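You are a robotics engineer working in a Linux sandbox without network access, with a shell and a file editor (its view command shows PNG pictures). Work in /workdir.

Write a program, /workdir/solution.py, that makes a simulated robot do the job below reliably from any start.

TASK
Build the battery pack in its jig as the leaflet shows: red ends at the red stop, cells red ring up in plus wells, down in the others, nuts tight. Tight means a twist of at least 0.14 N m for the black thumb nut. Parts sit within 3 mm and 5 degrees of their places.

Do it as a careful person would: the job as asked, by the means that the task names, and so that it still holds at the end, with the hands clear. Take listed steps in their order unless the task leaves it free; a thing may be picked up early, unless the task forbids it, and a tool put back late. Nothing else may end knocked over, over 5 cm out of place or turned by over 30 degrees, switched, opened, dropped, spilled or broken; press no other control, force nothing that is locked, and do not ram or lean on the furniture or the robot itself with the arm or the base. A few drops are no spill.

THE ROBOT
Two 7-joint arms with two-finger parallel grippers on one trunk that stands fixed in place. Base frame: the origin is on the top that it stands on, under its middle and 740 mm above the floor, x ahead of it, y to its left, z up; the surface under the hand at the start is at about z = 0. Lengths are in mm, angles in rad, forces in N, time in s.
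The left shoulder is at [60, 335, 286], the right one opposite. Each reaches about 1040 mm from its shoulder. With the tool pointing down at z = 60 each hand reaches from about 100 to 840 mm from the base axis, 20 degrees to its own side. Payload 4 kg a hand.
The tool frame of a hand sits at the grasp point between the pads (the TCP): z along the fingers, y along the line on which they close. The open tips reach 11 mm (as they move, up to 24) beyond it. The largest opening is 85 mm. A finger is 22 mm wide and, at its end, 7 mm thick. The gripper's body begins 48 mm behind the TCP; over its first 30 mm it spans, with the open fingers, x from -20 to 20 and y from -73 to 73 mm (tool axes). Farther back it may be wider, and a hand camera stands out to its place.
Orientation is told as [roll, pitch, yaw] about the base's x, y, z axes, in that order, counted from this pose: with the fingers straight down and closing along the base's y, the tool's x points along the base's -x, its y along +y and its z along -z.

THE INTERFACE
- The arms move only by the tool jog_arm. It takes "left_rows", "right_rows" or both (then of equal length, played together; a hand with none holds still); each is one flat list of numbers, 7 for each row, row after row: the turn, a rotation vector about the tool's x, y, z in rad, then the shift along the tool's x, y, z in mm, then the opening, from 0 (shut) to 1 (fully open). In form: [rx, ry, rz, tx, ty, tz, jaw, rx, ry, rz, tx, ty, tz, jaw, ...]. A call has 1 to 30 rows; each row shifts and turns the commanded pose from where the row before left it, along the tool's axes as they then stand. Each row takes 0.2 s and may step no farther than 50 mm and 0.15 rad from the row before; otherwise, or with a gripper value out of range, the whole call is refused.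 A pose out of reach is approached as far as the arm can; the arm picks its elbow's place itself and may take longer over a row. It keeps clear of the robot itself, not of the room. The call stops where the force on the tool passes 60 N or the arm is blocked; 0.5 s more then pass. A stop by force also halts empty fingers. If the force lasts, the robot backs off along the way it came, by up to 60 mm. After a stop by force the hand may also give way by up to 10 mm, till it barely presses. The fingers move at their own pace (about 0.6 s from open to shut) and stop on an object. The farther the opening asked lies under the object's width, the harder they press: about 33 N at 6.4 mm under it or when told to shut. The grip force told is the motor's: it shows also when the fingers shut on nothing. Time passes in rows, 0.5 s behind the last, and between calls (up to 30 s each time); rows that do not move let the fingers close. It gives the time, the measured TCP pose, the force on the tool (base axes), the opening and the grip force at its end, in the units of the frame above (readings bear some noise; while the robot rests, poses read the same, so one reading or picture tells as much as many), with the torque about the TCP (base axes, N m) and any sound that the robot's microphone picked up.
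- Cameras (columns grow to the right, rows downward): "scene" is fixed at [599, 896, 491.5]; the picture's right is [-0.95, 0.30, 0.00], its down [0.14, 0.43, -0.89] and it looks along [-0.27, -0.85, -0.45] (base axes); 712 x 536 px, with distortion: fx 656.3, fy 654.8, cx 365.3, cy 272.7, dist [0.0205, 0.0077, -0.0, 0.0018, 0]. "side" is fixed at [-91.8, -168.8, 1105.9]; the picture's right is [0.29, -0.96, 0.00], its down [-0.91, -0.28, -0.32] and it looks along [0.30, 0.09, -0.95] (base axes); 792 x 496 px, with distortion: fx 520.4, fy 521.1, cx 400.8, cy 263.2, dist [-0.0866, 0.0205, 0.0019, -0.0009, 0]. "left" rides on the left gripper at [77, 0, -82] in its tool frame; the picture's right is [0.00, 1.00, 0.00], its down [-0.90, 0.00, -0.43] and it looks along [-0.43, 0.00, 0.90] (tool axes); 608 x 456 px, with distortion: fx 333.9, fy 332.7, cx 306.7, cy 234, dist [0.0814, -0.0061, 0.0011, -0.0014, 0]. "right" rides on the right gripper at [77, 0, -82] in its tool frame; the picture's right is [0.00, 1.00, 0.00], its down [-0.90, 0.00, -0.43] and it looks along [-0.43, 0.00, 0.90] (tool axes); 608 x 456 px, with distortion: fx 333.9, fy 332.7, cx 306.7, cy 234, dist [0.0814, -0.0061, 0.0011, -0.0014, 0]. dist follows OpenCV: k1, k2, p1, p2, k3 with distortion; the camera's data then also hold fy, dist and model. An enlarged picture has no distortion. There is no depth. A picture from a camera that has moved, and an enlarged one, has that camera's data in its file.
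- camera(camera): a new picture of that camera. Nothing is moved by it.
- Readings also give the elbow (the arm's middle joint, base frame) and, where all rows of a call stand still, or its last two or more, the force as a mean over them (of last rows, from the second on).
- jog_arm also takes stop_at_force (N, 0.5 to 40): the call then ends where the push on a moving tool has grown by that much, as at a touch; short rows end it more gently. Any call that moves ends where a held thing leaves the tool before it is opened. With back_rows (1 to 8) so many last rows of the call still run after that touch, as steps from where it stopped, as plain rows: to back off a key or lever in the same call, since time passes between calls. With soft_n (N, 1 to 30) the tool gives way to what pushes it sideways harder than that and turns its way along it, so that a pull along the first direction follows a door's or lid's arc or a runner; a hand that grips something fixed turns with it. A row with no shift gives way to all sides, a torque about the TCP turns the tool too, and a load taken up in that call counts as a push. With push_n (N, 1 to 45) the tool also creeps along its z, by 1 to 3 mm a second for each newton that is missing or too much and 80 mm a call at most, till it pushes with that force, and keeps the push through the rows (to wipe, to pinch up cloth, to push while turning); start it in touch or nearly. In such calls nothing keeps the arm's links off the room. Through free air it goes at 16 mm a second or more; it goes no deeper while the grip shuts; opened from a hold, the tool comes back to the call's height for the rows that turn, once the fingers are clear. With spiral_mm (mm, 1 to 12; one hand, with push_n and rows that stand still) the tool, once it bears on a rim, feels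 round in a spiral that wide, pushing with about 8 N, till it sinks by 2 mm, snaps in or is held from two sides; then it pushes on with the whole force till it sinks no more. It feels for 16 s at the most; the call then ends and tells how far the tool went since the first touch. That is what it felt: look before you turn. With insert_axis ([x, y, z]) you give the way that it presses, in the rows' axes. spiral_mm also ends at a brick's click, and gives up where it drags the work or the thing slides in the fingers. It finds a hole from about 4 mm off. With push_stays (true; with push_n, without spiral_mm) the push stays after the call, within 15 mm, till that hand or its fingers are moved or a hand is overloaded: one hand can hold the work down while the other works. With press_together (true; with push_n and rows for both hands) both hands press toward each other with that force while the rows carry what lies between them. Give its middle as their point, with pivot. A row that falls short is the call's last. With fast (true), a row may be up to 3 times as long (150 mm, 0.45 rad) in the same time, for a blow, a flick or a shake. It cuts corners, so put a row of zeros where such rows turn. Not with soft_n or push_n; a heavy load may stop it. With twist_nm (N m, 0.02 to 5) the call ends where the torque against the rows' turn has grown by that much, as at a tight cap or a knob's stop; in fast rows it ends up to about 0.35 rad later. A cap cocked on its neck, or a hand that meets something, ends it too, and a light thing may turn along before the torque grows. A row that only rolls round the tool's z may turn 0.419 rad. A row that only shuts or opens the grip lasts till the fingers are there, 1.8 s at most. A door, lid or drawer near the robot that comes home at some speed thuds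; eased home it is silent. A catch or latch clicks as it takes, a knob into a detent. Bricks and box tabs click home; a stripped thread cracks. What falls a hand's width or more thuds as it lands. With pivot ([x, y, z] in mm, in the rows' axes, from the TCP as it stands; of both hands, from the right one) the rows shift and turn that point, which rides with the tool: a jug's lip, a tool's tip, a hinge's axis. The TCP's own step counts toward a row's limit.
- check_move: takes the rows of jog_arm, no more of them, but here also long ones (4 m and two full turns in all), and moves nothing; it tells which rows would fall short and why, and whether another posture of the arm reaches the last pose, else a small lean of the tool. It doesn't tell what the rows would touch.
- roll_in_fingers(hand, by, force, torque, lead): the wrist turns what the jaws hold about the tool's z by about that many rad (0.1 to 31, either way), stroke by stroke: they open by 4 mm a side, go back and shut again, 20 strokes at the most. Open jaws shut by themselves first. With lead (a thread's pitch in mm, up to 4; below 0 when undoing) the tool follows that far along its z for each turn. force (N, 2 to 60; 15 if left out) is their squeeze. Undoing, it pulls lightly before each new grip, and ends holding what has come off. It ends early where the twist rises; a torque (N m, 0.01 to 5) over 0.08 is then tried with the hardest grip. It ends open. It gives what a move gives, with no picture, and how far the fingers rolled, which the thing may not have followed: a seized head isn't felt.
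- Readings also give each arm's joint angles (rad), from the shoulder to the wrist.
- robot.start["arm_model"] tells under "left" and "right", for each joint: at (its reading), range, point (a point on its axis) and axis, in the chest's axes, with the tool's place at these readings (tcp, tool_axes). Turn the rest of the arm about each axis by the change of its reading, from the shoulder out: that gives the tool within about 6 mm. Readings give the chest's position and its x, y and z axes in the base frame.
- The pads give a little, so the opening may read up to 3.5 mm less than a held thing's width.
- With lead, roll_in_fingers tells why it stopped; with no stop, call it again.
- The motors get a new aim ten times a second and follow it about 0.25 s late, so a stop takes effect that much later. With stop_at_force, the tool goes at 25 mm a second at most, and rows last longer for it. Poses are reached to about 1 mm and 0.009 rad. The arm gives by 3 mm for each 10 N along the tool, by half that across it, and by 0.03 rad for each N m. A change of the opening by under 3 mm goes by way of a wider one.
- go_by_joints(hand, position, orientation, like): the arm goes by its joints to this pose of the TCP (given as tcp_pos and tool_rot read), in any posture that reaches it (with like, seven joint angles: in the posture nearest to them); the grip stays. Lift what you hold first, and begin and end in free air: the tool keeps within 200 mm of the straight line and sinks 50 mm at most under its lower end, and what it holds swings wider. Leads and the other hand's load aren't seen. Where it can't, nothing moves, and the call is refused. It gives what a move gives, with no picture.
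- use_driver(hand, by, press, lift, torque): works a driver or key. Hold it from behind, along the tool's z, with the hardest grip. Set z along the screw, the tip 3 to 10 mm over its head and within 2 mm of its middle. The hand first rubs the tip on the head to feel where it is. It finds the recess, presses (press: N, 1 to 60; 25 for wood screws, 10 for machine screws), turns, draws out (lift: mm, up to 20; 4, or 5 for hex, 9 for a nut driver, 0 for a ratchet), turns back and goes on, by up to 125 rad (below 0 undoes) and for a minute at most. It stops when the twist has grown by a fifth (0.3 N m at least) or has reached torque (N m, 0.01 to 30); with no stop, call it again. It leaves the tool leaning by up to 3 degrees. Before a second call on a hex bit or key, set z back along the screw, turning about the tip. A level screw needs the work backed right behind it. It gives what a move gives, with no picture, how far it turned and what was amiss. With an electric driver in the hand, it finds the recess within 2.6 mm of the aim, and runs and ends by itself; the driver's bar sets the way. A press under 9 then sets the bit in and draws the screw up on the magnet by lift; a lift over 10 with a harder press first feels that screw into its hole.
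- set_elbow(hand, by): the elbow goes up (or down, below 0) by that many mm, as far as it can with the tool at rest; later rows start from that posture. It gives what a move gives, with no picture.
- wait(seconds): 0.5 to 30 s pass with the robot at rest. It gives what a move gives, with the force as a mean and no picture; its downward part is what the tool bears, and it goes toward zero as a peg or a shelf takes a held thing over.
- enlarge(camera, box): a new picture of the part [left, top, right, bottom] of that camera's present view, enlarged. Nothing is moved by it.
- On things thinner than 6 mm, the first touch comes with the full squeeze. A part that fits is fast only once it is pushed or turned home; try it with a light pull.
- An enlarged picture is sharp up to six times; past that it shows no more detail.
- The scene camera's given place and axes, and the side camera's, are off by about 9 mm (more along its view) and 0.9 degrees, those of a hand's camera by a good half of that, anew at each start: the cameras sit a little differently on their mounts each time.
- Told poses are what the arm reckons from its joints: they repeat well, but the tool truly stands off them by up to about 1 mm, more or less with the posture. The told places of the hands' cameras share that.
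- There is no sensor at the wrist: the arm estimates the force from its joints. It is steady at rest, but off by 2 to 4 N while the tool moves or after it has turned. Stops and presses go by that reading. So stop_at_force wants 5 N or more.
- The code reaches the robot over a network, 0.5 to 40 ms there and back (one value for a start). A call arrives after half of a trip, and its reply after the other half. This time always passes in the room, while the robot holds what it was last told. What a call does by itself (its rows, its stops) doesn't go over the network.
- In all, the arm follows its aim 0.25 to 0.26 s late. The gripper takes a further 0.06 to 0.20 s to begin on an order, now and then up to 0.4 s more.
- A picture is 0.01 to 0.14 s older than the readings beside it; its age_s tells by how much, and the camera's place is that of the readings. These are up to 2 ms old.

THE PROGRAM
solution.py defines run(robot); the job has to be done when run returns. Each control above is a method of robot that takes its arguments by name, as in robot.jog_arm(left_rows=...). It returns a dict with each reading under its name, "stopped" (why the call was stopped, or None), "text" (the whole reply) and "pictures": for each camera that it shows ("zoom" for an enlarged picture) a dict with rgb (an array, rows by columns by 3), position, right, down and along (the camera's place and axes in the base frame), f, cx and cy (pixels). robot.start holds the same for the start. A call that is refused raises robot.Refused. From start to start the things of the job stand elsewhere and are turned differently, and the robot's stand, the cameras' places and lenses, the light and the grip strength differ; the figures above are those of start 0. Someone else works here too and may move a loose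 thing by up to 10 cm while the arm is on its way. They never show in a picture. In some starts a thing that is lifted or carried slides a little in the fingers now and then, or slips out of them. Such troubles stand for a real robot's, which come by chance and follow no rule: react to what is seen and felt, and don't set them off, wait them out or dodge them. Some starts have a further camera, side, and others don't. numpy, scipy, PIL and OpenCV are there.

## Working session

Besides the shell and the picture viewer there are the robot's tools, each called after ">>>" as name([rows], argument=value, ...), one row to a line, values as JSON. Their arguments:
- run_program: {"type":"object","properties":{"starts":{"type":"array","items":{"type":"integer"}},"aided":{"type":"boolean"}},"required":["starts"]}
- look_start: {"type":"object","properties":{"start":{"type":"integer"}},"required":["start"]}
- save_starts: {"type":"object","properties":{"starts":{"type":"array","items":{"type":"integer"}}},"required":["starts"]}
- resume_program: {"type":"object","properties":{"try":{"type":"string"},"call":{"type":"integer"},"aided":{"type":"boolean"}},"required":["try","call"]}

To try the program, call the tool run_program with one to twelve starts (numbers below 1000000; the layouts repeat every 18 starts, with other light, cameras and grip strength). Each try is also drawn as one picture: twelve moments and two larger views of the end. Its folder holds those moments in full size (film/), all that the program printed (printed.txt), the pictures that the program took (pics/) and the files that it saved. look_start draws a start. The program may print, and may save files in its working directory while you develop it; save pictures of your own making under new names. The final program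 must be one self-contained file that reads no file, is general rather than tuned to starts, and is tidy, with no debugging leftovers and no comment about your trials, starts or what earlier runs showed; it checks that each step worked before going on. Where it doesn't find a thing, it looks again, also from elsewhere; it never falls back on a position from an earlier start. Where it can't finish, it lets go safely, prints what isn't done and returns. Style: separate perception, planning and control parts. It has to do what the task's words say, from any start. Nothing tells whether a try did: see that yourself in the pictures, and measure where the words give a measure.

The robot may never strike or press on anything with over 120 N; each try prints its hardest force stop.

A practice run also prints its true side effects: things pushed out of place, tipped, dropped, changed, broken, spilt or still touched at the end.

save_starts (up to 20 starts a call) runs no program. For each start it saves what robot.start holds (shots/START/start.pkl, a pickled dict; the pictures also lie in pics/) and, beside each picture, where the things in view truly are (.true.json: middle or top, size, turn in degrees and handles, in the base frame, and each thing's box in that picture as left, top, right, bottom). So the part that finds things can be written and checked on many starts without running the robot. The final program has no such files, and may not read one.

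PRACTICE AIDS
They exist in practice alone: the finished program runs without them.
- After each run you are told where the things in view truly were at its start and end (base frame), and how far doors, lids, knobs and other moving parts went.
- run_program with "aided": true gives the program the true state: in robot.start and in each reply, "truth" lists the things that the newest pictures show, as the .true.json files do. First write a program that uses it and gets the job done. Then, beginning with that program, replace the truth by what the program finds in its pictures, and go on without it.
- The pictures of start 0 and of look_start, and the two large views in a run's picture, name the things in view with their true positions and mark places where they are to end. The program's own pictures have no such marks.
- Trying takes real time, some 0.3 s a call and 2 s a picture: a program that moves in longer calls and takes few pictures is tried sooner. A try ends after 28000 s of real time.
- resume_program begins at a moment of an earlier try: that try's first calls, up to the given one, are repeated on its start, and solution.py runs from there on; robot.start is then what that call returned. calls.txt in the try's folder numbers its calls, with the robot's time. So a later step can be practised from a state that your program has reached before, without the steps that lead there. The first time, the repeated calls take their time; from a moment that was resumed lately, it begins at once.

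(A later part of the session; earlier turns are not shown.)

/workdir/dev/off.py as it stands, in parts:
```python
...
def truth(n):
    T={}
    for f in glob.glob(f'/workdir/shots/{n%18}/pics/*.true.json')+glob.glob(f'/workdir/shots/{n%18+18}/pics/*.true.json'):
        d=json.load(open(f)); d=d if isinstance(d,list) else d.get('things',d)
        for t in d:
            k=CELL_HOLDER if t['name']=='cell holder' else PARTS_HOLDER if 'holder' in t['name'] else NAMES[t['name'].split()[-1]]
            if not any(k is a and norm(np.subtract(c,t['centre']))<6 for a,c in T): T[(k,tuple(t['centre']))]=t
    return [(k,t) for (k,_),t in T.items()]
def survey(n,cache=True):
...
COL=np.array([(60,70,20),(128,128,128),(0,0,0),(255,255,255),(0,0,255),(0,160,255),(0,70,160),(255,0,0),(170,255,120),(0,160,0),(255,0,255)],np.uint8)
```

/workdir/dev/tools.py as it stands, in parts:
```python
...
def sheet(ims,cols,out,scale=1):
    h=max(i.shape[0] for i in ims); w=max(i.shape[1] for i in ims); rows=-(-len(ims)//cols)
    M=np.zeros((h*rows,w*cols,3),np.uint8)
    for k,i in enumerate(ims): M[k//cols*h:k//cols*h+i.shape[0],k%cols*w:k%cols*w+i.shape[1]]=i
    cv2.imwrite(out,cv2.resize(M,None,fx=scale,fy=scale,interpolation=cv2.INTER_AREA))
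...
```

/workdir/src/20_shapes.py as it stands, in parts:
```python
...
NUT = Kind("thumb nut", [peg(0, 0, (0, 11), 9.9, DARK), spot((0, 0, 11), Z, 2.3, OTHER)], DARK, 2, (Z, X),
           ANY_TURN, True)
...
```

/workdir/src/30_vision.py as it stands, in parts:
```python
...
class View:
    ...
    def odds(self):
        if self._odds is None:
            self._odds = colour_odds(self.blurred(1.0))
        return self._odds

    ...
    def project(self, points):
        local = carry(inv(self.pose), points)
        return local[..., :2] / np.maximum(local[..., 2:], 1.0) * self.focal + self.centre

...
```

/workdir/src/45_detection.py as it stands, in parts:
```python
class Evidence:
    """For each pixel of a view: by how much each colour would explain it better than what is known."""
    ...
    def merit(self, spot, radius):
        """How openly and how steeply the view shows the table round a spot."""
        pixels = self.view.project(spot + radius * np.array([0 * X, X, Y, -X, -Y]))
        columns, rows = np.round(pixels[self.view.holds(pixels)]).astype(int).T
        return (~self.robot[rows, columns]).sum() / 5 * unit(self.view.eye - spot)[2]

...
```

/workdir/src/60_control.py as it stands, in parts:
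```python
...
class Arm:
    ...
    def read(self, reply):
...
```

View /workdir/tmp/a.png

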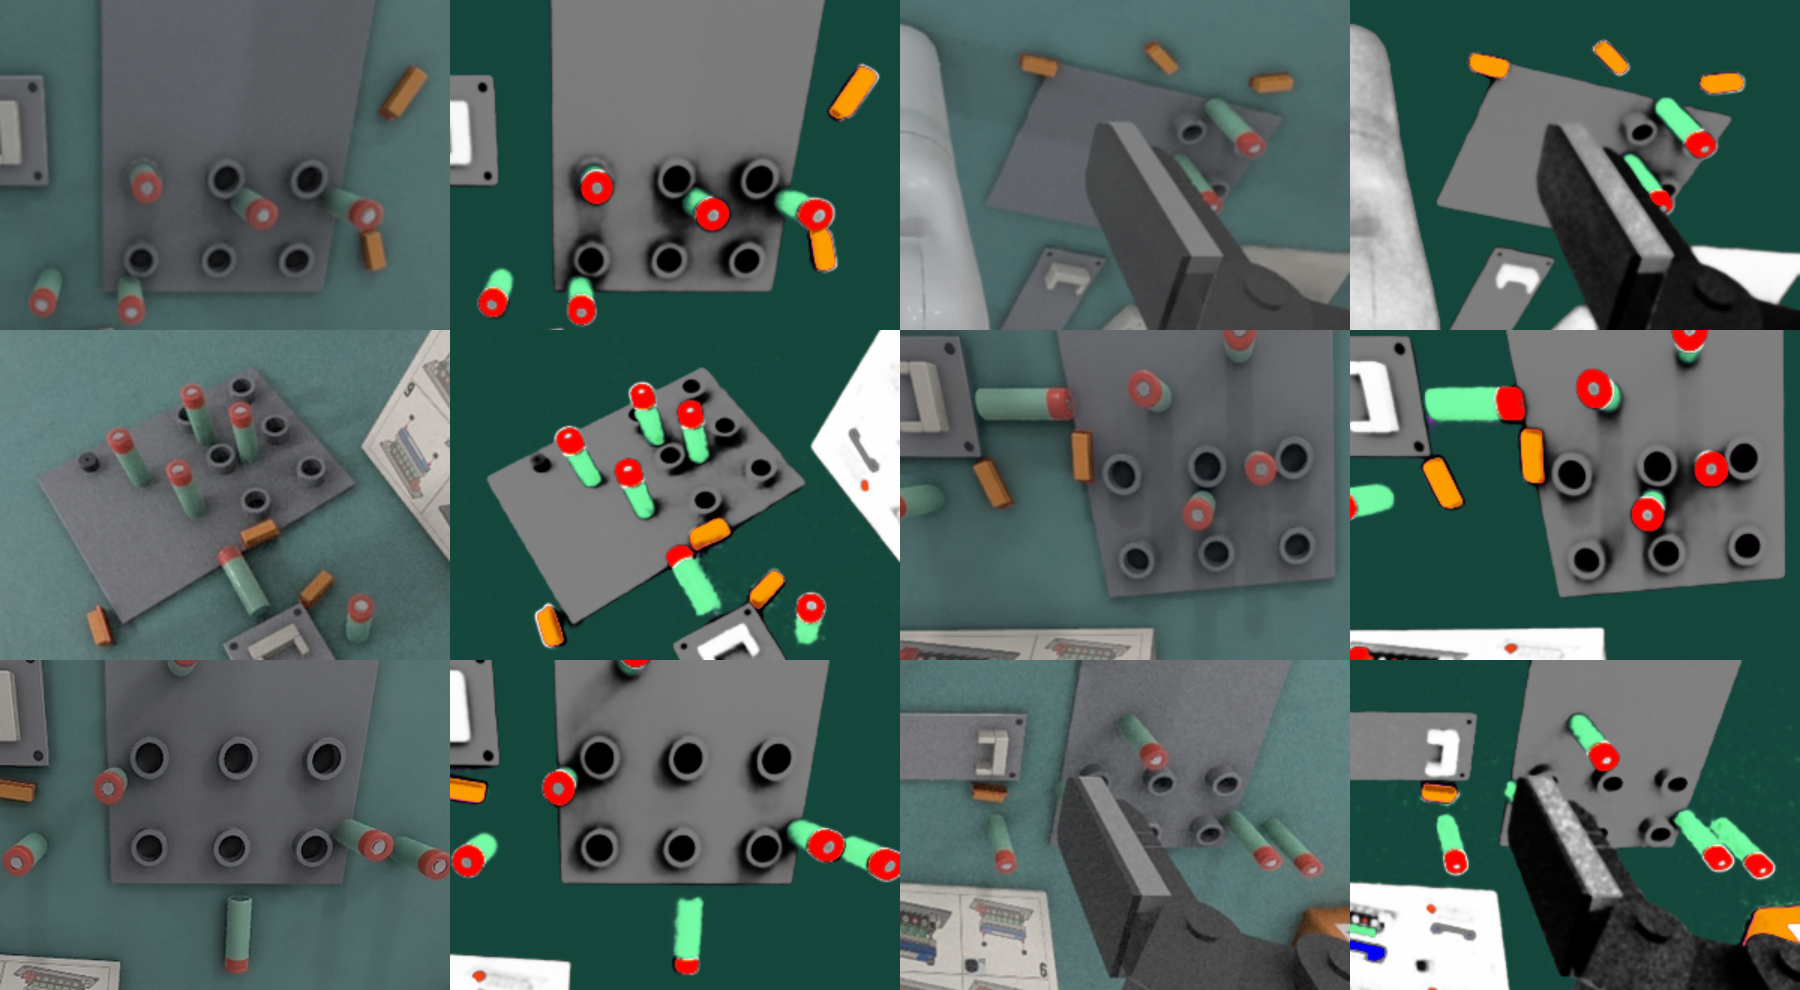

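```bash
cd /workdir && cat > tmp/t5.py <<'P'
exec(open('dev/off.py').read())
ims=[]
for n in (5,6,7,8,9,11,13,14,16,17):
    W,plan,arms,views,M=survey(n); ev=[Evidence(v,W) for v in views]
    for k,t in truth(n):
        if k is not NUT or t['centre'][2]<8: continue
        c=np.array(t['centre'])
        for e in sorted(ev,key=lambda e:-e.merit(c,15))[:3]:
            v=e.view; u=np.clip(v.project(c).astype(int),24,v.size-24); sl=np.s_[u[1]-24:u[1]+24,u[0]-24:u[0]+24]
            ims+= [cv2.resize((255*(v.rgb[sl].clip(0,255)/255)**.7).astype(np.uint8)[:,:,::-1],None,fx=3,fy=3),cv2.resize((v.odds[sl]@COL.astype(np.float32)).astype(np.uint8),None,fx=3,fy=3)]
sheet(ims,12,'tmp/a.png')
P
python3 tmp/t5.py
```

```text
(no output)
```

View /workdir/tmp/a.png

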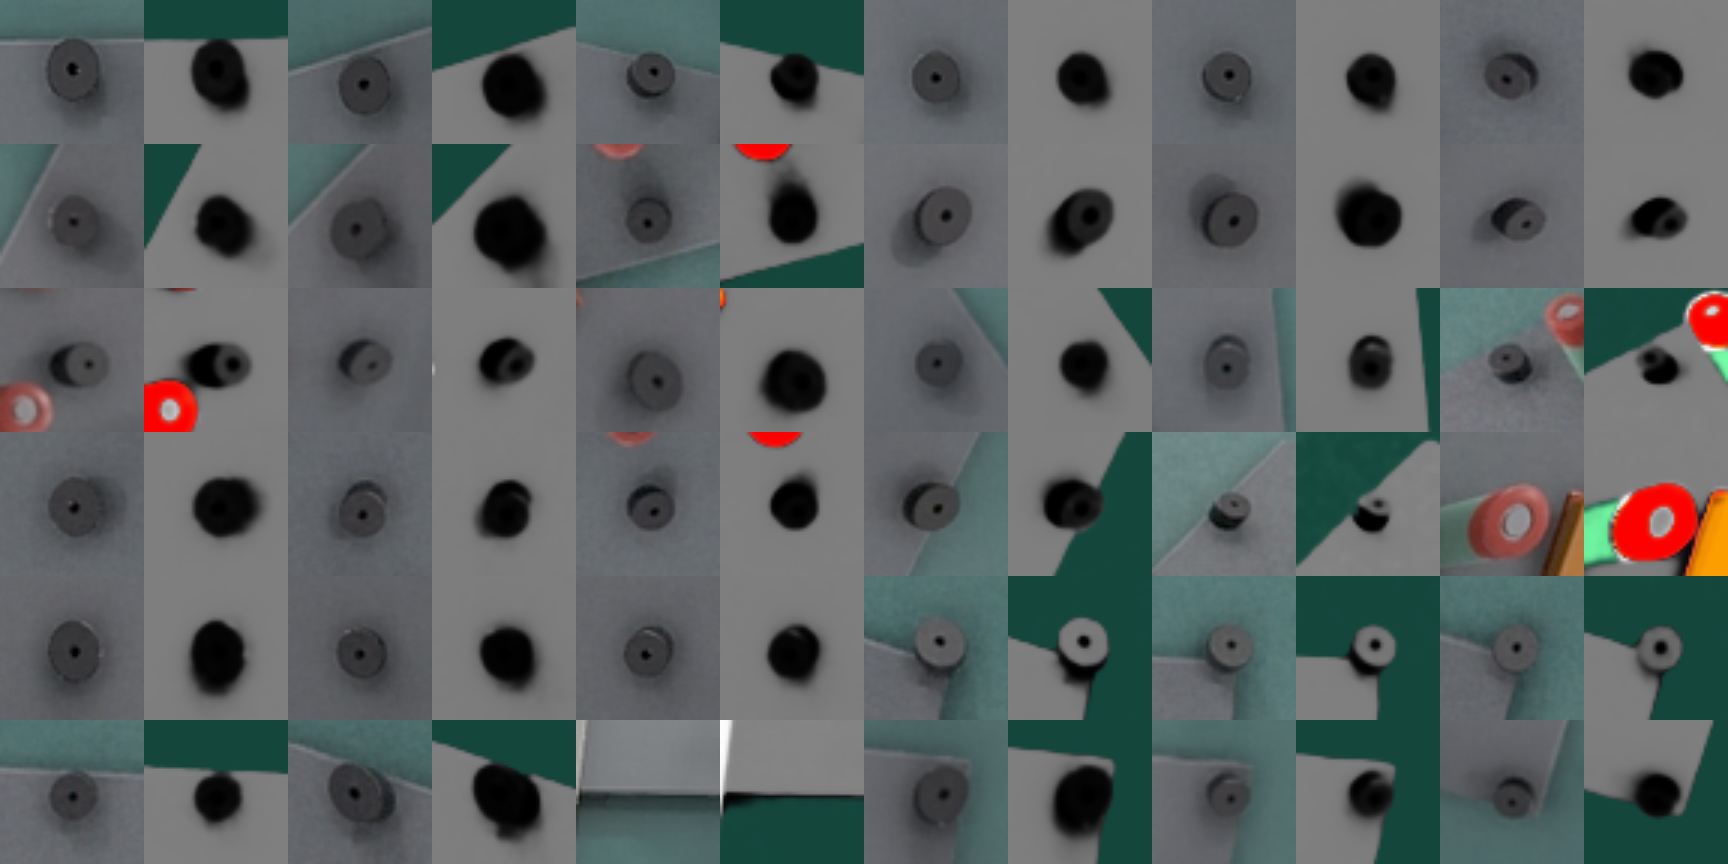

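```bash
cd /workdir && ls -la . src dev && wc -l src/*.py && cat dev/build.sh
```

```text
.:
total 104
drwxr-xr-x  9 agent agent  4096 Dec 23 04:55 .
drwxr-xr-x 22 root  root   4096 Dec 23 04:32 ..
drwxr-xr-x  2 agent agent  4096 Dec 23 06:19 dev
drwxr-xr-x  2 agent agent  4096 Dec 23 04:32 pics
drwxr-xr-x 31 agent agent  4096 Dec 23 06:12 runs
drwxr-xr-x 40 agent agent  4096 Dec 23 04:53 shots
-rw-r--r--  1 agent agent 68882 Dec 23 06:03 solution.py
drwxr-xr-x  2 agent agent  4096 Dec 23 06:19 src
drwxr-xr-x  3 agent agent  4096 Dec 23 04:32 start0
drwxr-xr-x  2 agent agent  4096 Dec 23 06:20 tmp

dev:
total 112
drwxr-xr-x 2 agent agent  4096 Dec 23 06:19 .
drwxr-xr-x 9 agent agent  4096 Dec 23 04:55 ..
-rw-r--r-- 1 agent agent  2786 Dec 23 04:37 base.py
-rwxr-xr-x 1 agent agent   343 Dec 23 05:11 build.sh
-rw-r--r-- 1 agent agent  2149 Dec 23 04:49 calib0.py
-rw-r--r-- 1 agent agent 11560 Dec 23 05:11 exp1.py
-rw-r--r-- 1 agent agent 11807 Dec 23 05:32 exp2.py
-rw-r--r-- 1 agent agent 13205 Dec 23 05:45 exp3.py
-rw-r--r-- 1 agent agent  2408 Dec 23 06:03 exp4.py
-rw-r--r-- 1 agent agent  1261 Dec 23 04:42 kin.py
-rw-r--r-- 1 agent agent  2037 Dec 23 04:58 m_fing.py
-rw-r--r-- 1 agent agent  1586 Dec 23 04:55 m_jig.py
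-rw-r--r-- 1 agent agent  3817 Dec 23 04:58 m_parts.py
-rw-r--r-- 1 agent agent   663 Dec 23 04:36 mont.py
-rw-r--r-- 1 agent agent  2302 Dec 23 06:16 off.py
-rw-r--r-- 1 agent agent   690 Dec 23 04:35 summ.py
-rw-r--r-- 1 agent agent  1817 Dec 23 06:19 t_detect.py
-rw-r--r-- 1 agent agent  4714 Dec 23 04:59 tools.py
-rw-r--r-- 1 agent agent   416 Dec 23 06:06 v_survey.py

src:
total 104
drwxr-xr-x 2 agent agent  4096 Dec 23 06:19 .
drwxr-xr-x 9 agent agent  4096 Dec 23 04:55 ..
-rw-r--r-- 1 agent agent 10947 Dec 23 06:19 10_geometry.py
-rw-r--r-- 1 agent agent 10162 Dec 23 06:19 20_shapes.py
-rw-r--r-- 1 agent agent 13988 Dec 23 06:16 30_vision.py
-rw-r--r-- 1 agent agent  5834 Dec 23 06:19 40_world.py
-rw-r--r-- 1 agent agent 10584 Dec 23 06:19 45_detection.py
-rw-r--r-- 1 agent agent 24661 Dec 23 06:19 50_planning.py
-rw-r--r-- 1 agent agent  6051 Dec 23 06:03 60_control.py
  280 src/10_geometry.py
  197 src/20_shapes.py
  266 src/30_vision.py
  125 src/40_world.py
  197 src/45_detection.py
  441 src/50_planning.py
  127 src/60_control.py
 1633 total
#!/bin/bash
# usage: dev/build.sh [extra files]  -> solution.py
cd /workdir; python3 - "$@" <<'P'
import sys,glob
fs=[f for f in sorted(glob.glob('src/*.py')) if not (len(sys.argv)>1 and sys.argv[1].startswith('dev/exp') and '70_' in f)]+sys.argv[1:]
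open('solution.py','w').write('\n\n\n'.join(open(f).read().strip('\n') for f in fs)+'\n')
P
```

```bash
cd /workdir && cat src/00* src/10_geometry.py src/20_shapes.py
```

```text
import functools
import itertools
import math
from dataclasses import dataclass, field

import cv2
import numpy as np
from scipy.spatial.transform import Rotation

# =============================================================================
# Geometry. Lengths are mm, angles rad; a pose is a 4 x 4 matrix.
# =============================================================================

X, Y, Z = np.eye(3)
PI = math.pi


def unit(v):
    v = np.asarray(v, float)
    return v / np.maximum(np.linalg.norm(v, axis=-1, keepdims=True), 1e-12)


def norm(v):
    return float(np.linalg.norm(v))


def wrap(angle):
    return (angle + PI) % (2 * PI) - PI


def pose(rotation=None, at=(0, 0, 0)):
    result = np.eye(4)
    if rotation is not None:
        result[:3, :3] = rotation
    result[:3, 3] = at
    return result


def shift(x, y=None, z=None):
    return pose(at=x if y is None else (x, y, z))


def rotation_of(vector):
    return cv2.Rodrigues(np.asarray(vector, float).reshape(3, 1))[0]


def vector_of(rotation):
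    return Rotation.from_matrix(rotation[:3, :3]).as_rotvec()


def turn(axis, angle):
    return pose(rotation_of(np.asarray(axis, float) * angle))


def spins(axis, angles):
    """Rotation matrices about y (axis 1) or z (axis 2)."""
    i, j = (2, 0) if axis == 1 else (0, 1)
    result = np.zeros(angles.shape + (3, 3))
    result[..., axis, axis] = 1
    result[..., i, i] = result[..., j, j] = np.cos(angles)
    result[..., j, i] = np.sin(angles)
    result[..., i, j] = -result[..., j, i]
    return result


def inv(a):
    return pose(a[:3, :3].T, -a[:3, :3].T @ a[:3, 3])


def carry(a, points):
    return np.asarray(points, float) @ a[:3, :3].T + a[:3, 3]


def between(a, b):
    """Shift and rotation vector, in base axes, that take pose a to pose b."""
    return np.r_[b[:3, 3] - a[:3, 3], vector_of(b[:3, :3] @ a[:3, :3].T)]


def moved(a, step):
    """The inverse of between: pose a shifted, and turned about its own origin."""
    return pose(rotation_of(step[3:]) @ a[:3, :3], a[:3, 3] + step[:3])


def swing(a, b):
    """The shortest rotation that takes direction a to direction b."""
    axis = np.cross(a, b)
    if norm(axis) < 1e-6 and np.dot(a, b) < 0:
        return rotation_of(PI * unit(np.cross(a, X if abs(a[0]) < 0.9 else Y)))
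    return rotation_of(unit(axis) * math.atan2(norm(axis), np.dot(a, b)))


def heading(a):
    return math.atan2(a[1, 0], a[0, 0])


def ray_of(angle):
    return np.array([math.cos(angle), math.sin(angle), 0.0])


TABLE, GREY, DARK, WHITE, RED, ORANGE, COPPER, BLUE, MINT, GREEN, OTHER = range(11)


@dataclass
class Solid:
    """A box or a cylinder along its z. Marks are paint or holes: seen, never bumped."""
    pose: np.ndarray
    half: tuple
    round: bool
    colour: int
    mark: bool = False

    def corners(self, swell=0.0):
        outline = [ray_of(k * PI / 7)[:2] for k in range(14)] if self.round else [(1, 1), (1, -1), (-1, 1), (-1, -1)]
        return carry(self.pose, np.array([(*xy, z) for xy in outline for z in (1, -1)]) * np.add(self.half, swell))


def box(xs, ys, zs, colour=OTHER, mark=False):
    spans = np.array([(-s, s) if np.isscalar(s) else s for s in (xs, ys, zs)], float)
    return Solid(shift(spans.mean(1)), np.abs(spans[:, 1] - spans[:, 0]) / 2, False, colour, mark)


def rod(start, end, radius, colour=OTHER, mark=False):
    start, end = np.array(start, float), np.array(end, float)
    frame = pose(swing(Z, unit(end - start)), (start + end) / 2)
    return Solid(frame, (radius, radius, norm(end - start) / 2), True, colour, mark)


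def peg(x, y, zs, radius, colour=OTHER, mark=False):
    return rod((x, y, zs[0]), (x, y, zs[1]), radius, colour, mark)


def spot(centre, normal, radius, colour):
    centre = np.array(centre, float)
    return rod(centre, centre + 0.02 * np.array(normal), radius, colour, True)


def patch(xs, ys, z, colour):
    return box(xs, ys, (z - 0.02, z + 0.02), colour, True)


def placed(frame, solids):
    return [Solid(frame @ s.pose, s.half, s.round, s.colour, s.mark) for s in solids]


@dataclass
class Surface:
    """Small patches that tile what shows of a shape."""
    points: np.ndarray
    normals: np.ndarray
    areas: np.ndarray
    colours: np.ndarray


class Shape:
    """A union of solids, with ray casts, distances and sample points."""

    def __init__(self, solids):
        self.solids = list(solids)
        poses = np.array([s.pose for s in self.solids]).reshape(-1, 4, 4)
        self.axes, self.centres = poses[:, :3, :3], poses[:, :3, 3]
        self.half = np.array([s.half for s in self.solids], float).reshape(-1, 3)
        self.round = np.array([s.round for s in self.solids], bool)
        self.colours = np.array([s.colour for s in self.solids], int)
        self.reach = np.linalg.norm(self.half, axis=1)
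        self.bulk = [s for s in self.solids if not s.mark]

    def local(self, points, chosen):
        return (points[None] - self.centres[chosen, None]) @ self.axes[chosen]

    def cast(self, eye, rays, swell=0.0):
        """Range to, and index of, the first solid along each unit ray (inf and -1 for none)."""
        offsets = self.centres - eye
        along = offsets @ rays.T
        near = (offsets ** 2).sum(1)[:, None] - along ** 2 < (self.reach[:, None] + 2 * swell) ** 2
        solid, ray = np.nonzero(near)
        start = np.einsum("kj,kji->ki", -offsets, self.axes)[solid]
        way = np.einsum("nj,nji->ni", rays[ray], self.axes[solid])
        way[np.abs(way) < 1e-9] = 1e-9
        half = self.half[solid] + swell
        first, last = (-np.sign(way) * half - start) / way, (np.sign(way) * half - start) / way
        enter, leave = first.max(1), last.min(1)
        tube = self.round[solid]
        a = (way[tube, :2] ** 2).sum(1)
        b = (way[tube, :2] * start[tube, :2]).sum(1)
        square = b * b - a * ((start[tube, :2] ** 2).sum(1) - half[tube, 0] ** 2)
        root = np.sqrt(np.maximum(square, 0))
        enter[tube] = np.where(square > 0, np.maximum(enter[tube], (-b - root) / a), np.inf)
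        leave[tube] = np.minimum(leave[tube], (-b + root) / a)
        hit = np.nonzero((enter < leave) & (enter > 0))[0]
        hit = hit[np.argsort(-enter[hit])]
        ranges, index = np.full(len(rays), np.inf), np.full(len(rays), -1)
        ranges[ray[hit]], index[ray[hit]] = enter[hit], solid[hit]
        return ranges, index

    def distance(self, points, within=60.0):
        """Signed distance of each point to the shape, cut off at within."""
        low, high = points.min(0), points.max(0)
        outside = np.maximum(np.maximum(low - self.centres, self.centres - high), 0)
        chosen = np.linalg.norm(outside, axis=1) < self.reach + within
        if not chosen.any():
            return np.full(len(points), within)
        local = self.local(points, chosen)
        over = np.abs(local) - self.half[chosen, None]
        tube = self.round[chosen]
        over[tube, :, 0] = np.hypot(local[tube, :, 0], local[tube, :, 1]) - self.half[chosen][tube, :1]
        over[tube, :, 1] = -1e3
        gaps = np.sqrt((np.maximum(over, 0) ** 2).sum(2)) + np.minimum(over.max(2), 0)
        return np.minimum(gaps.min(0), within)

    def skin(self, spacing):
        """Points spread over the surface."""
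        found = []
        for s in self.bulk:
            ticks = [np.linspace(-h, h, int(math.ceil(2 * h / spacing)) + 1) for h in s.half]
            grid = np.array(list(itertools.product(*ticks)))
            grid = grid[(np.abs(grid) > np.array(s.half) - 1e-6).any(1)]
            if s.round:
                scale = np.abs(grid[:, :2]).max(1) / np.maximum(np.hypot(grid[:, 0], grid[:, 1]), 1e-9)
                grid[:, :2] *= scale[:, None]
            found.append(carry(s.pose, grid))
        return np.vstack(found)

    def surface(self, spacing):
        def middles(half):
            count = math.ceil(2 * half / spacing)
            return (np.arange(count) * 2 + 1 - count) * half / count, 2 * half / count

        rows = []
        for s in self.solids:
            ticks, steps = zip(*(middles(h) for h in s.half))
            patches = []
            for axis, side in itertools.product((2,) if s.round else range(3), (1, -1)):
                face = [(side * s.half[i],) if i == axis else ticks[i] for i in range(3)]
                patches += [(point, side * np.eye(3)[axis], math.prod(steps) / steps[axis])
                            for point in itertools.product(*face) if not s.round or norm(point[:2]) < s.half[0]]
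            if s.round:
                count = max(6, round(2 * PI * s.half[0] / spacing))
                for k, z in itertools.product(range(count), ticks[2]):
                    out = ray_of(2 * PI * k / count)
                    patches.append((out * s.half[0] + z * Z, out, 2 * PI * s.half[0] / count * steps[2]))
            rows += [np.r_[carry(s.pose, point), s.pose[:3, :3] @ out, area, s.colour]
                     for point, out, area in patches if area > 0.3]
        rows = np.array(rows)
        rows = rows[self.distance(rows[:, :3] + 0.2 * rows[:, 3:6]) > 0.195]
        return Surface(rows[:, :3], rows[:, 3:6], rows[:, 6], rows[:, 7].astype(int))

    def edges(self, eye, spacing):
        """Points on all edges and on the cylinders' outlines as seen from eye, with tangents."""
        points, tangents = [], []

        def line(solid, a, b):
            count = max(2, round(norm(b - a) / spacing))
            points.append(carry(solid.pose, a + np.outer((np.arange(count) + 0.5) / count, b - a)))
            tangents.append(np.tile(solid.pose[:3, :3] @ unit(b - a), (count, 1)))

        for s in self.solids:
            half = np.array(s.half)
            thin = half < 0.05
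            if s.round:
                count = max(12, round(2 * PI * half[0] / spacing))
                angles = np.arange(count) * 2 * PI / count
                ring = np.c_[np.cos(angles), np.sin(angles), np.zeros(count)]
                for end in (1,) if thin[2] else (1, -1):
                    points.append(carry(s.pose, ring * half[0] + end * half[2] * Z))
                    tangents.append(np.cross(Z, ring) @ s.pose[:3, :3].T)
                seen = carry(inv(s.pose), eye)
                if not thin[2] and norm(seen[:2]) > half[0]:
                    for side in (1, -1):
                        rim = half[0] * ray_of(math.atan2(seen[1], seen[0])
                                               + side * math.acos(half[0] / norm(seen[:2])))
                        line(s, rim - half[2] * Z, rim + half[2] * Z)
                continue
            for axis in np.nonzero(~thin)[0]:
                signs = [(0,) if i == axis else (1,) if thin[i] else (1, -1) for i in range(3)]
                for corner in itertools.product(*signs):
                    run = np.eye(3)[axis] * half[axis]
                    line(s, half * corner - run, half * corner + run)
        return np.vstack(points), np.vstack(tangents)


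# =============================================================================
# What the robot and the things of the job look like
# =============================================================================

DOWN = np.diag([-1.0, 1.0, -1.0])                     # the tool's axes when it points down
CAMERA = shift(77, 0, -82) @ turn(Y, -0.4447) @ turn(Z, PI / 2)
CAMERA_FOCAL, CAMERA_SIZE = 334.0, np.array([608, 456])
FULL_OPENING = 85.2


def tip_reach(opening):
    """How far the finger tips stand beyond the TCP."""
    return math.sqrt(57.5 ** 2 - (opening / 2 - 5.7) ** 2) - 33.3


def finger_pad():
    """The visible end of a finger; its origin lies on the gripping face, at the tip."""
    return [box(11.19, (0, 1.43), (-37.8, -3.7), DARK), box(11.19, (1.43, 6.5), (-37.8, -3.7), GREY),
            box(8, (0, 1.43), (-3.7, 0), DARK), box(8, (1.43, 6.5), (-3.7, 0), GREY),
            box(7.16, (6.5, 13.5), (-37.8, -8), DARK), box(7.16, (1.4, 6.5), (-38.8, -37.8), DARK)]


OPEN_FINGERS = Shape(solid for spin in (0, PI) for solid in
                     placed(turn(Z, spin) @ shift(0, 42.98, 10.74) @ turn(X, 0.0028), finger_pad()))


def hand_parts(opening):
    """The hand in the tool frame: groups of solids, each with the room that it wants around it."""
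    def bar(a, b, half_width):
        a, b = np.r_[0, a], np.r_[0, b]
        along = unit(b - a)
        frame = pose(np.c_[X, np.cross(along, X), along], (a + b) / 2)
        return Solid(frame, (half_width, 6.3, norm(b - a) / 2 + 5), False, DARK)

    half, tip = opening / 2, tip_reach(opening)
    pivot = np.array([half + 7.5, tip - 44.5])
    knuckle = pivot + (18, -6.5)
    swung = 0.699 - math.atan2(pivot[0] - 13.2, pivot[1] + 77.8) - 0.119
    driver = np.array([30.6 + 31.7 * math.cos(swung), -83.8 + 31.7 * math.sin(swung)])
    pad = [box(11.2, (half, half + 6.6), (tip - 38, tip), DARK),
           box(7.2, (half + 6.6, half + 13.6), (tip - 38, tip - 6.5), DARK)]
    linkage = [bar(pivot, knuckle, 15), bar((13.2, -77.8), pivot, 18), bar(knuckle, driver, 14)]
    body = [box(15, 24, (-70, -48), DARK), box(16, 42, (-102, -68), DARK), peg(0, 0, (-200, -101), 38, DARK),
            box((66, 99), 14, (-116, -85), DARK), box((38, 70), 7, (-128, -106), DARK),
            box((30, 80), 47, (-166, -142), WHITE), box((-55, -30), 15, (-120, -83), DARK)]
    return [(pad + placed(turn(Z, PI), pad), 0.0), (linkage + placed(turn(Z, PI), linkage), 2.5), (body, 7.0)]


def hand_solids(opening):
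    return [solid for solids, _ in hand_parts(opening) for solid in solids]


@functools.lru_cache(maxsize=None)
def hand_probes(opening):
    """Points on the hand, each with the room that it wants around it."""
    groups = [(Shape(solids).skin(7.6 + 1.6 * room), room) for solids, room in hand_parts(opening)]
    return np.vstack([points for points, _ in groups]), np.concatenate([np.full(len(p), r) for p, r in groups])


CAMERA_MAST = [peg(0, 0, (0, 100), 48, GREY), box((-115, 78), 30, (88, 135), DARK), peg(0, 0, (100, 1100), 22, DARK)]


@dataclass(eq=False)
class Grip:
    """The tool's pose in a part's frame, and the part's width between the pads."""
    pose: np.ndarray
    width: float
    cost: float = 0.0


@dataclass(eq=False)
class Kind:
    """A sort of thing. It is spotted by its key colour, may rest with any of ups pointing up,
    and looks the same under each of twins. Its origin is the middle of its underside."""
    name: str
    solids: list
    key: int
    count: int = 1
    ups: tuple = (Z,)
    twins: tuple = (np.eye(4),)
    round: bool = False
    grips: list = field(default_factory=list)

    def __post_init__(self):
        self.shape = Shape(self.solids)
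        self.size = float(np.ptp(self.shape.skin(12), axis=0).max())
        self.skin = self.shape.skin(max(4.0, self.size / 18))
        self.surface = surface = self.shape.surface(max(3.4, self.size / 22))
        self.middle = np.average(surface.points, axis=0, weights=surface.areas)
        self.face = surface.areas.sum() / 4
        keyed = surface.areas * (surface.colours == self.key)
        self.key_area, self.key_middle = keyed.sum(), np.average(surface.points, axis=0, weights=keyed)

    def alike(self, a, b, within, angle):
        """Whether two poses look about the same."""
        if norm(carry(a, self.middle) - carry(b, self.middle)) > within:
            return False
        if self.round:
            return a[:3, 2] @ b[:3, 2] > math.cos(angle)
        return min(norm(between(a @ twin, b)[3:]) for twin in self.twins) < angle

    def unspun(self, where):
        """The same pose; for a round thing that does not stand, with its y level and its x upward."""
        if not self.round or abs(where[2, 2]) > 0.9998:
            return where
        return where @ turn(Z, math.atan2(where[2, 1], where[2, 0]))

    def resting(self, up):
        """The pose in which it lies on z = 0 with that side up and its middle over the origin."""
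        turned = pose(swing(up, Z)) @ shift(-self.middle)
        return shift(0, 0, -carry(turned, self.skin)[:, 2].min()) @ turned

    def pinched(self, up, closing, width, levels, offsets=(0,), cost=0.0):
        """Adds grips for when it rests with that side up: the tips end at levels over its
        underside, at offsets along it, with the tool upright or leaning."""
        foot = carry(inv(self.resting(up)), np.zeros(3))
        foot += closing * ((Z * width / 2 - foot) @ closing)
        for (rank, level), offset, lean, side in itertools.product(
                enumerate(levels), offsets, np.radians(np.arange(-45, 46, 15)), (1, -1)):
            z = rotation_of(closing * lean) @ -up
            x = np.cross(side * closing, z)
            tip = foot + offset * np.cross(up, closing) + up * (level + 6 * abs(math.sin(lean)))
            tip += 5 * np.sign(round(x @ up, 3)) * x
            self.grips.append(Grip(pose(np.c_[x, side * closing, z], tip - z * tip_reach(width)), width,
                                   cost + 0.5 * rank + abs(offset) / 50 + 1.5 * abs(lean)))
        return self


POST_X, WELL_X, POCKET_X = 84.0, [62.5 - 25 * k for k in range(6)], [50.0, 0.0, -50.0]
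HALF_TURN = (np.eye(4), turn(Z, PI))
ANY_TURN = tuple(turn(Z, k * PI / 6) for k in range(12))
ANY_SIDE = (Z, -Z, Y, -Y)
ALONG = (0, -24, 24, -50, 50)


def post_holes(z, radius):
    return [spot((side * POST_X, 0, z), Z, radius, OTHER) for side in (1, -1)]


def end_stop(colour):
    return [box((94, 107), 23.2, (8, 24), colour), box((76.5, 94), (17, 23.2), (8, 24), colour),
            box((76.5, 94), (-23.2, -17), (8, 24), colour)]


def post(x):
    return [peg(x, 0, (36, 59.5), 3.8), peg(x, 0, (59.5, 92), 2.0), peg(x, 0, (92, 107), 2.1, WHITE)]


JIG = Kind("jig", [box(128, 42, (0, 8), GREY)] + end_stop(RED) + placed(turn(Z, PI), end_stop(WHITE)), RED)

CASE = Kind("cell case", [box((-93, 76), 16, (0, 36), DARK), box((76, 93), 16, (0, 4), DARK),
                          box((76, 93), 16, (4, 36), RED)] + post(POST_X) + post(-POST_X)
            + [spot((x, 16 * side, 23.5), side * Y, 8.1, WHITE if k % 2 else RED)
               for k, x in enumerate(WELL_X) for side in (1, -1)], RED, ups=(Z, Y, -Y))
CASE.pinched(Z, Y, 32, (17, 23), ALONG).pinched(Y, Z, 36, (12,), ALONG).pinched(-Y, Z, 36, (12,), ALONG)

CELL = Kind("cell", [peg(0, 0, (0, 56), 10.5, MINT), peg(0, 0, (56, 70), 10.5, RED),
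                     peg(0, 0, (70, 70.5), 4, WHITE), spot((0, 0, 0), -Z, 8.7, OTHER)], MINT, 6, (Z, X, -Z), ANY_TURN, True)
CELL.pinched(Z, Y, 21, (46, 53)).pinched(-Z, Y, 21, (46, 53)).pinched(X, Y, 21, (2.5, 6), (-19, 19, 0))

FRAME = Kind("cell frame", [box(93, 16, (0, 19.4), WHITE)] + post_holes(19.4, 2.45)
             + [patch((x - 20.5, x + 20.5), 7.5, 19.4, OTHER) for x in POCKET_X]
             + [spot((x, 0, 0), -Z, 10.8, OTHER) for x in WELL_X], WHITE, 1, (Z, -Z, Y), HALF_TURN)
FRAME.pinched(Z, Y, 32, (4, 9), ALONG).pinched(-Z, Y, 32, (4,), ALONG).pinched(Y, Z, 19.4, (14,), ALONG)

LINK = Kind("cell link", [box(20, 7, (0, 1.8), COPPER), box(17, 6, (1.8, 13.8), ORANGE)],
            ORANGE, 3, (Z, Y, -Z), HALF_TURN)
LINK.pinched(Z, Y, 12, (6.8,)).pinched(Z, X, 34, (6.8,), cost=1.0)
LINK.pinched(Y, X, 40, (1.5, 4)).pinched(-Z, X, 40, (1.5, 4)).pinched(-Z, Y, 14, (3,), cost=1.0)

BOARD = Kind("balance board", [box(93, 16, (0, 1.8), GREEN), peg(POST_X, 0, (1.8, 9), 7.45, RED),
                               peg(-POST_X, 0, (1.8, 9), 7.45, DARK), patch((66, 76), 11.2, 1.8, RED),
                               box(11, (-14.4, -6), (1.8, 7.5), WHITE)] + post_holes(9, 2.35), GREEN, ups=(Z, -Z))
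BOARD.pinched(Z, Y, 32, (-5, -2.5, 0.3), ALONG).pinched(-Z, Y, 32, (2,), ALONG)

COVER = Kind("pack cover", [box(93, 19.5, (17, 20), BLUE), box(93, (17, 19.5), (0, 17), BLUE),
                            box(93, (-19.5, -17), (0, 17), BLUE), patch(50, 13, 20, WHITE)] + post_holes(20, 2.5),
             BLUE, 1, (Z, -Z, Y), HALF_TURN)
COVER.pinched(Z, Y, 39, (6, 10), ALONG).pinched(-Z, Y, 39, (2,), ALONG).pinched(Y, Z, 20, (20,), ALONG)

NUT = Kind("thumb nut", [peg(0, 0, (0, 11), 9.9, DARK), spot((0, 0, 11), Z, 2.3, OTHER)], DARK, 2, (Z, X),
           ANY_TURN, True)
NUT.pinched(Z, Y, 20, (2.5, 5)).pinched(X, Y, 20, (2.5, 5))

LEAFLET = Kind("leaflet", placed(shift(0, -96, 2) @ turn(X, 1.05), [box(210, (0, 303), (-3, 0), WHITE)])
               + [box(205, (-90, 96), (0, 3), WHITE)]
               + placed(shift(0, 78, 0) @ turn(X, 1.95), [box(130, (0, 190), (0, 50), WHITE)]), WHITE)
CELL_HOLDER = Kind("cell holder", [box(140, 105, (0, 6), GREY)]
                   + [solid for x in (35, 105) for y in (-70, 0, 70)
                      for solid in (peg(x, y, (6, 22), 16, GREY), spot((x, y, 22), Z, 11.3, DARK))], GREY)
PARTS_HOLDER = Kind("parts holder", [box(145, 110, (0, 6), GREY)], GREY, twins=HALF_TURN)
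BIN = Kind("bin", [box(78, 56, (0, 70), ORANGE)], ORANGE)
SPOOL = Kind("wire reel", [peg(0, 0, (0, 3), 35, DARK), peg(0, 0, (3, 47), 28, BLUE),
                           peg(0, 0, (47, 50), 35, DARK)], BLUE, round=True)

PARTS = (CASE, COVER, FRAME, BOARD, CELL, LINK, NUT)
TALL, PLATES = (LEAFLET, BIN, SPOOL), (CELL_HOLDER, PARTS_HOLDER, JIG)cat: 'src/00*': No such file or directory
```

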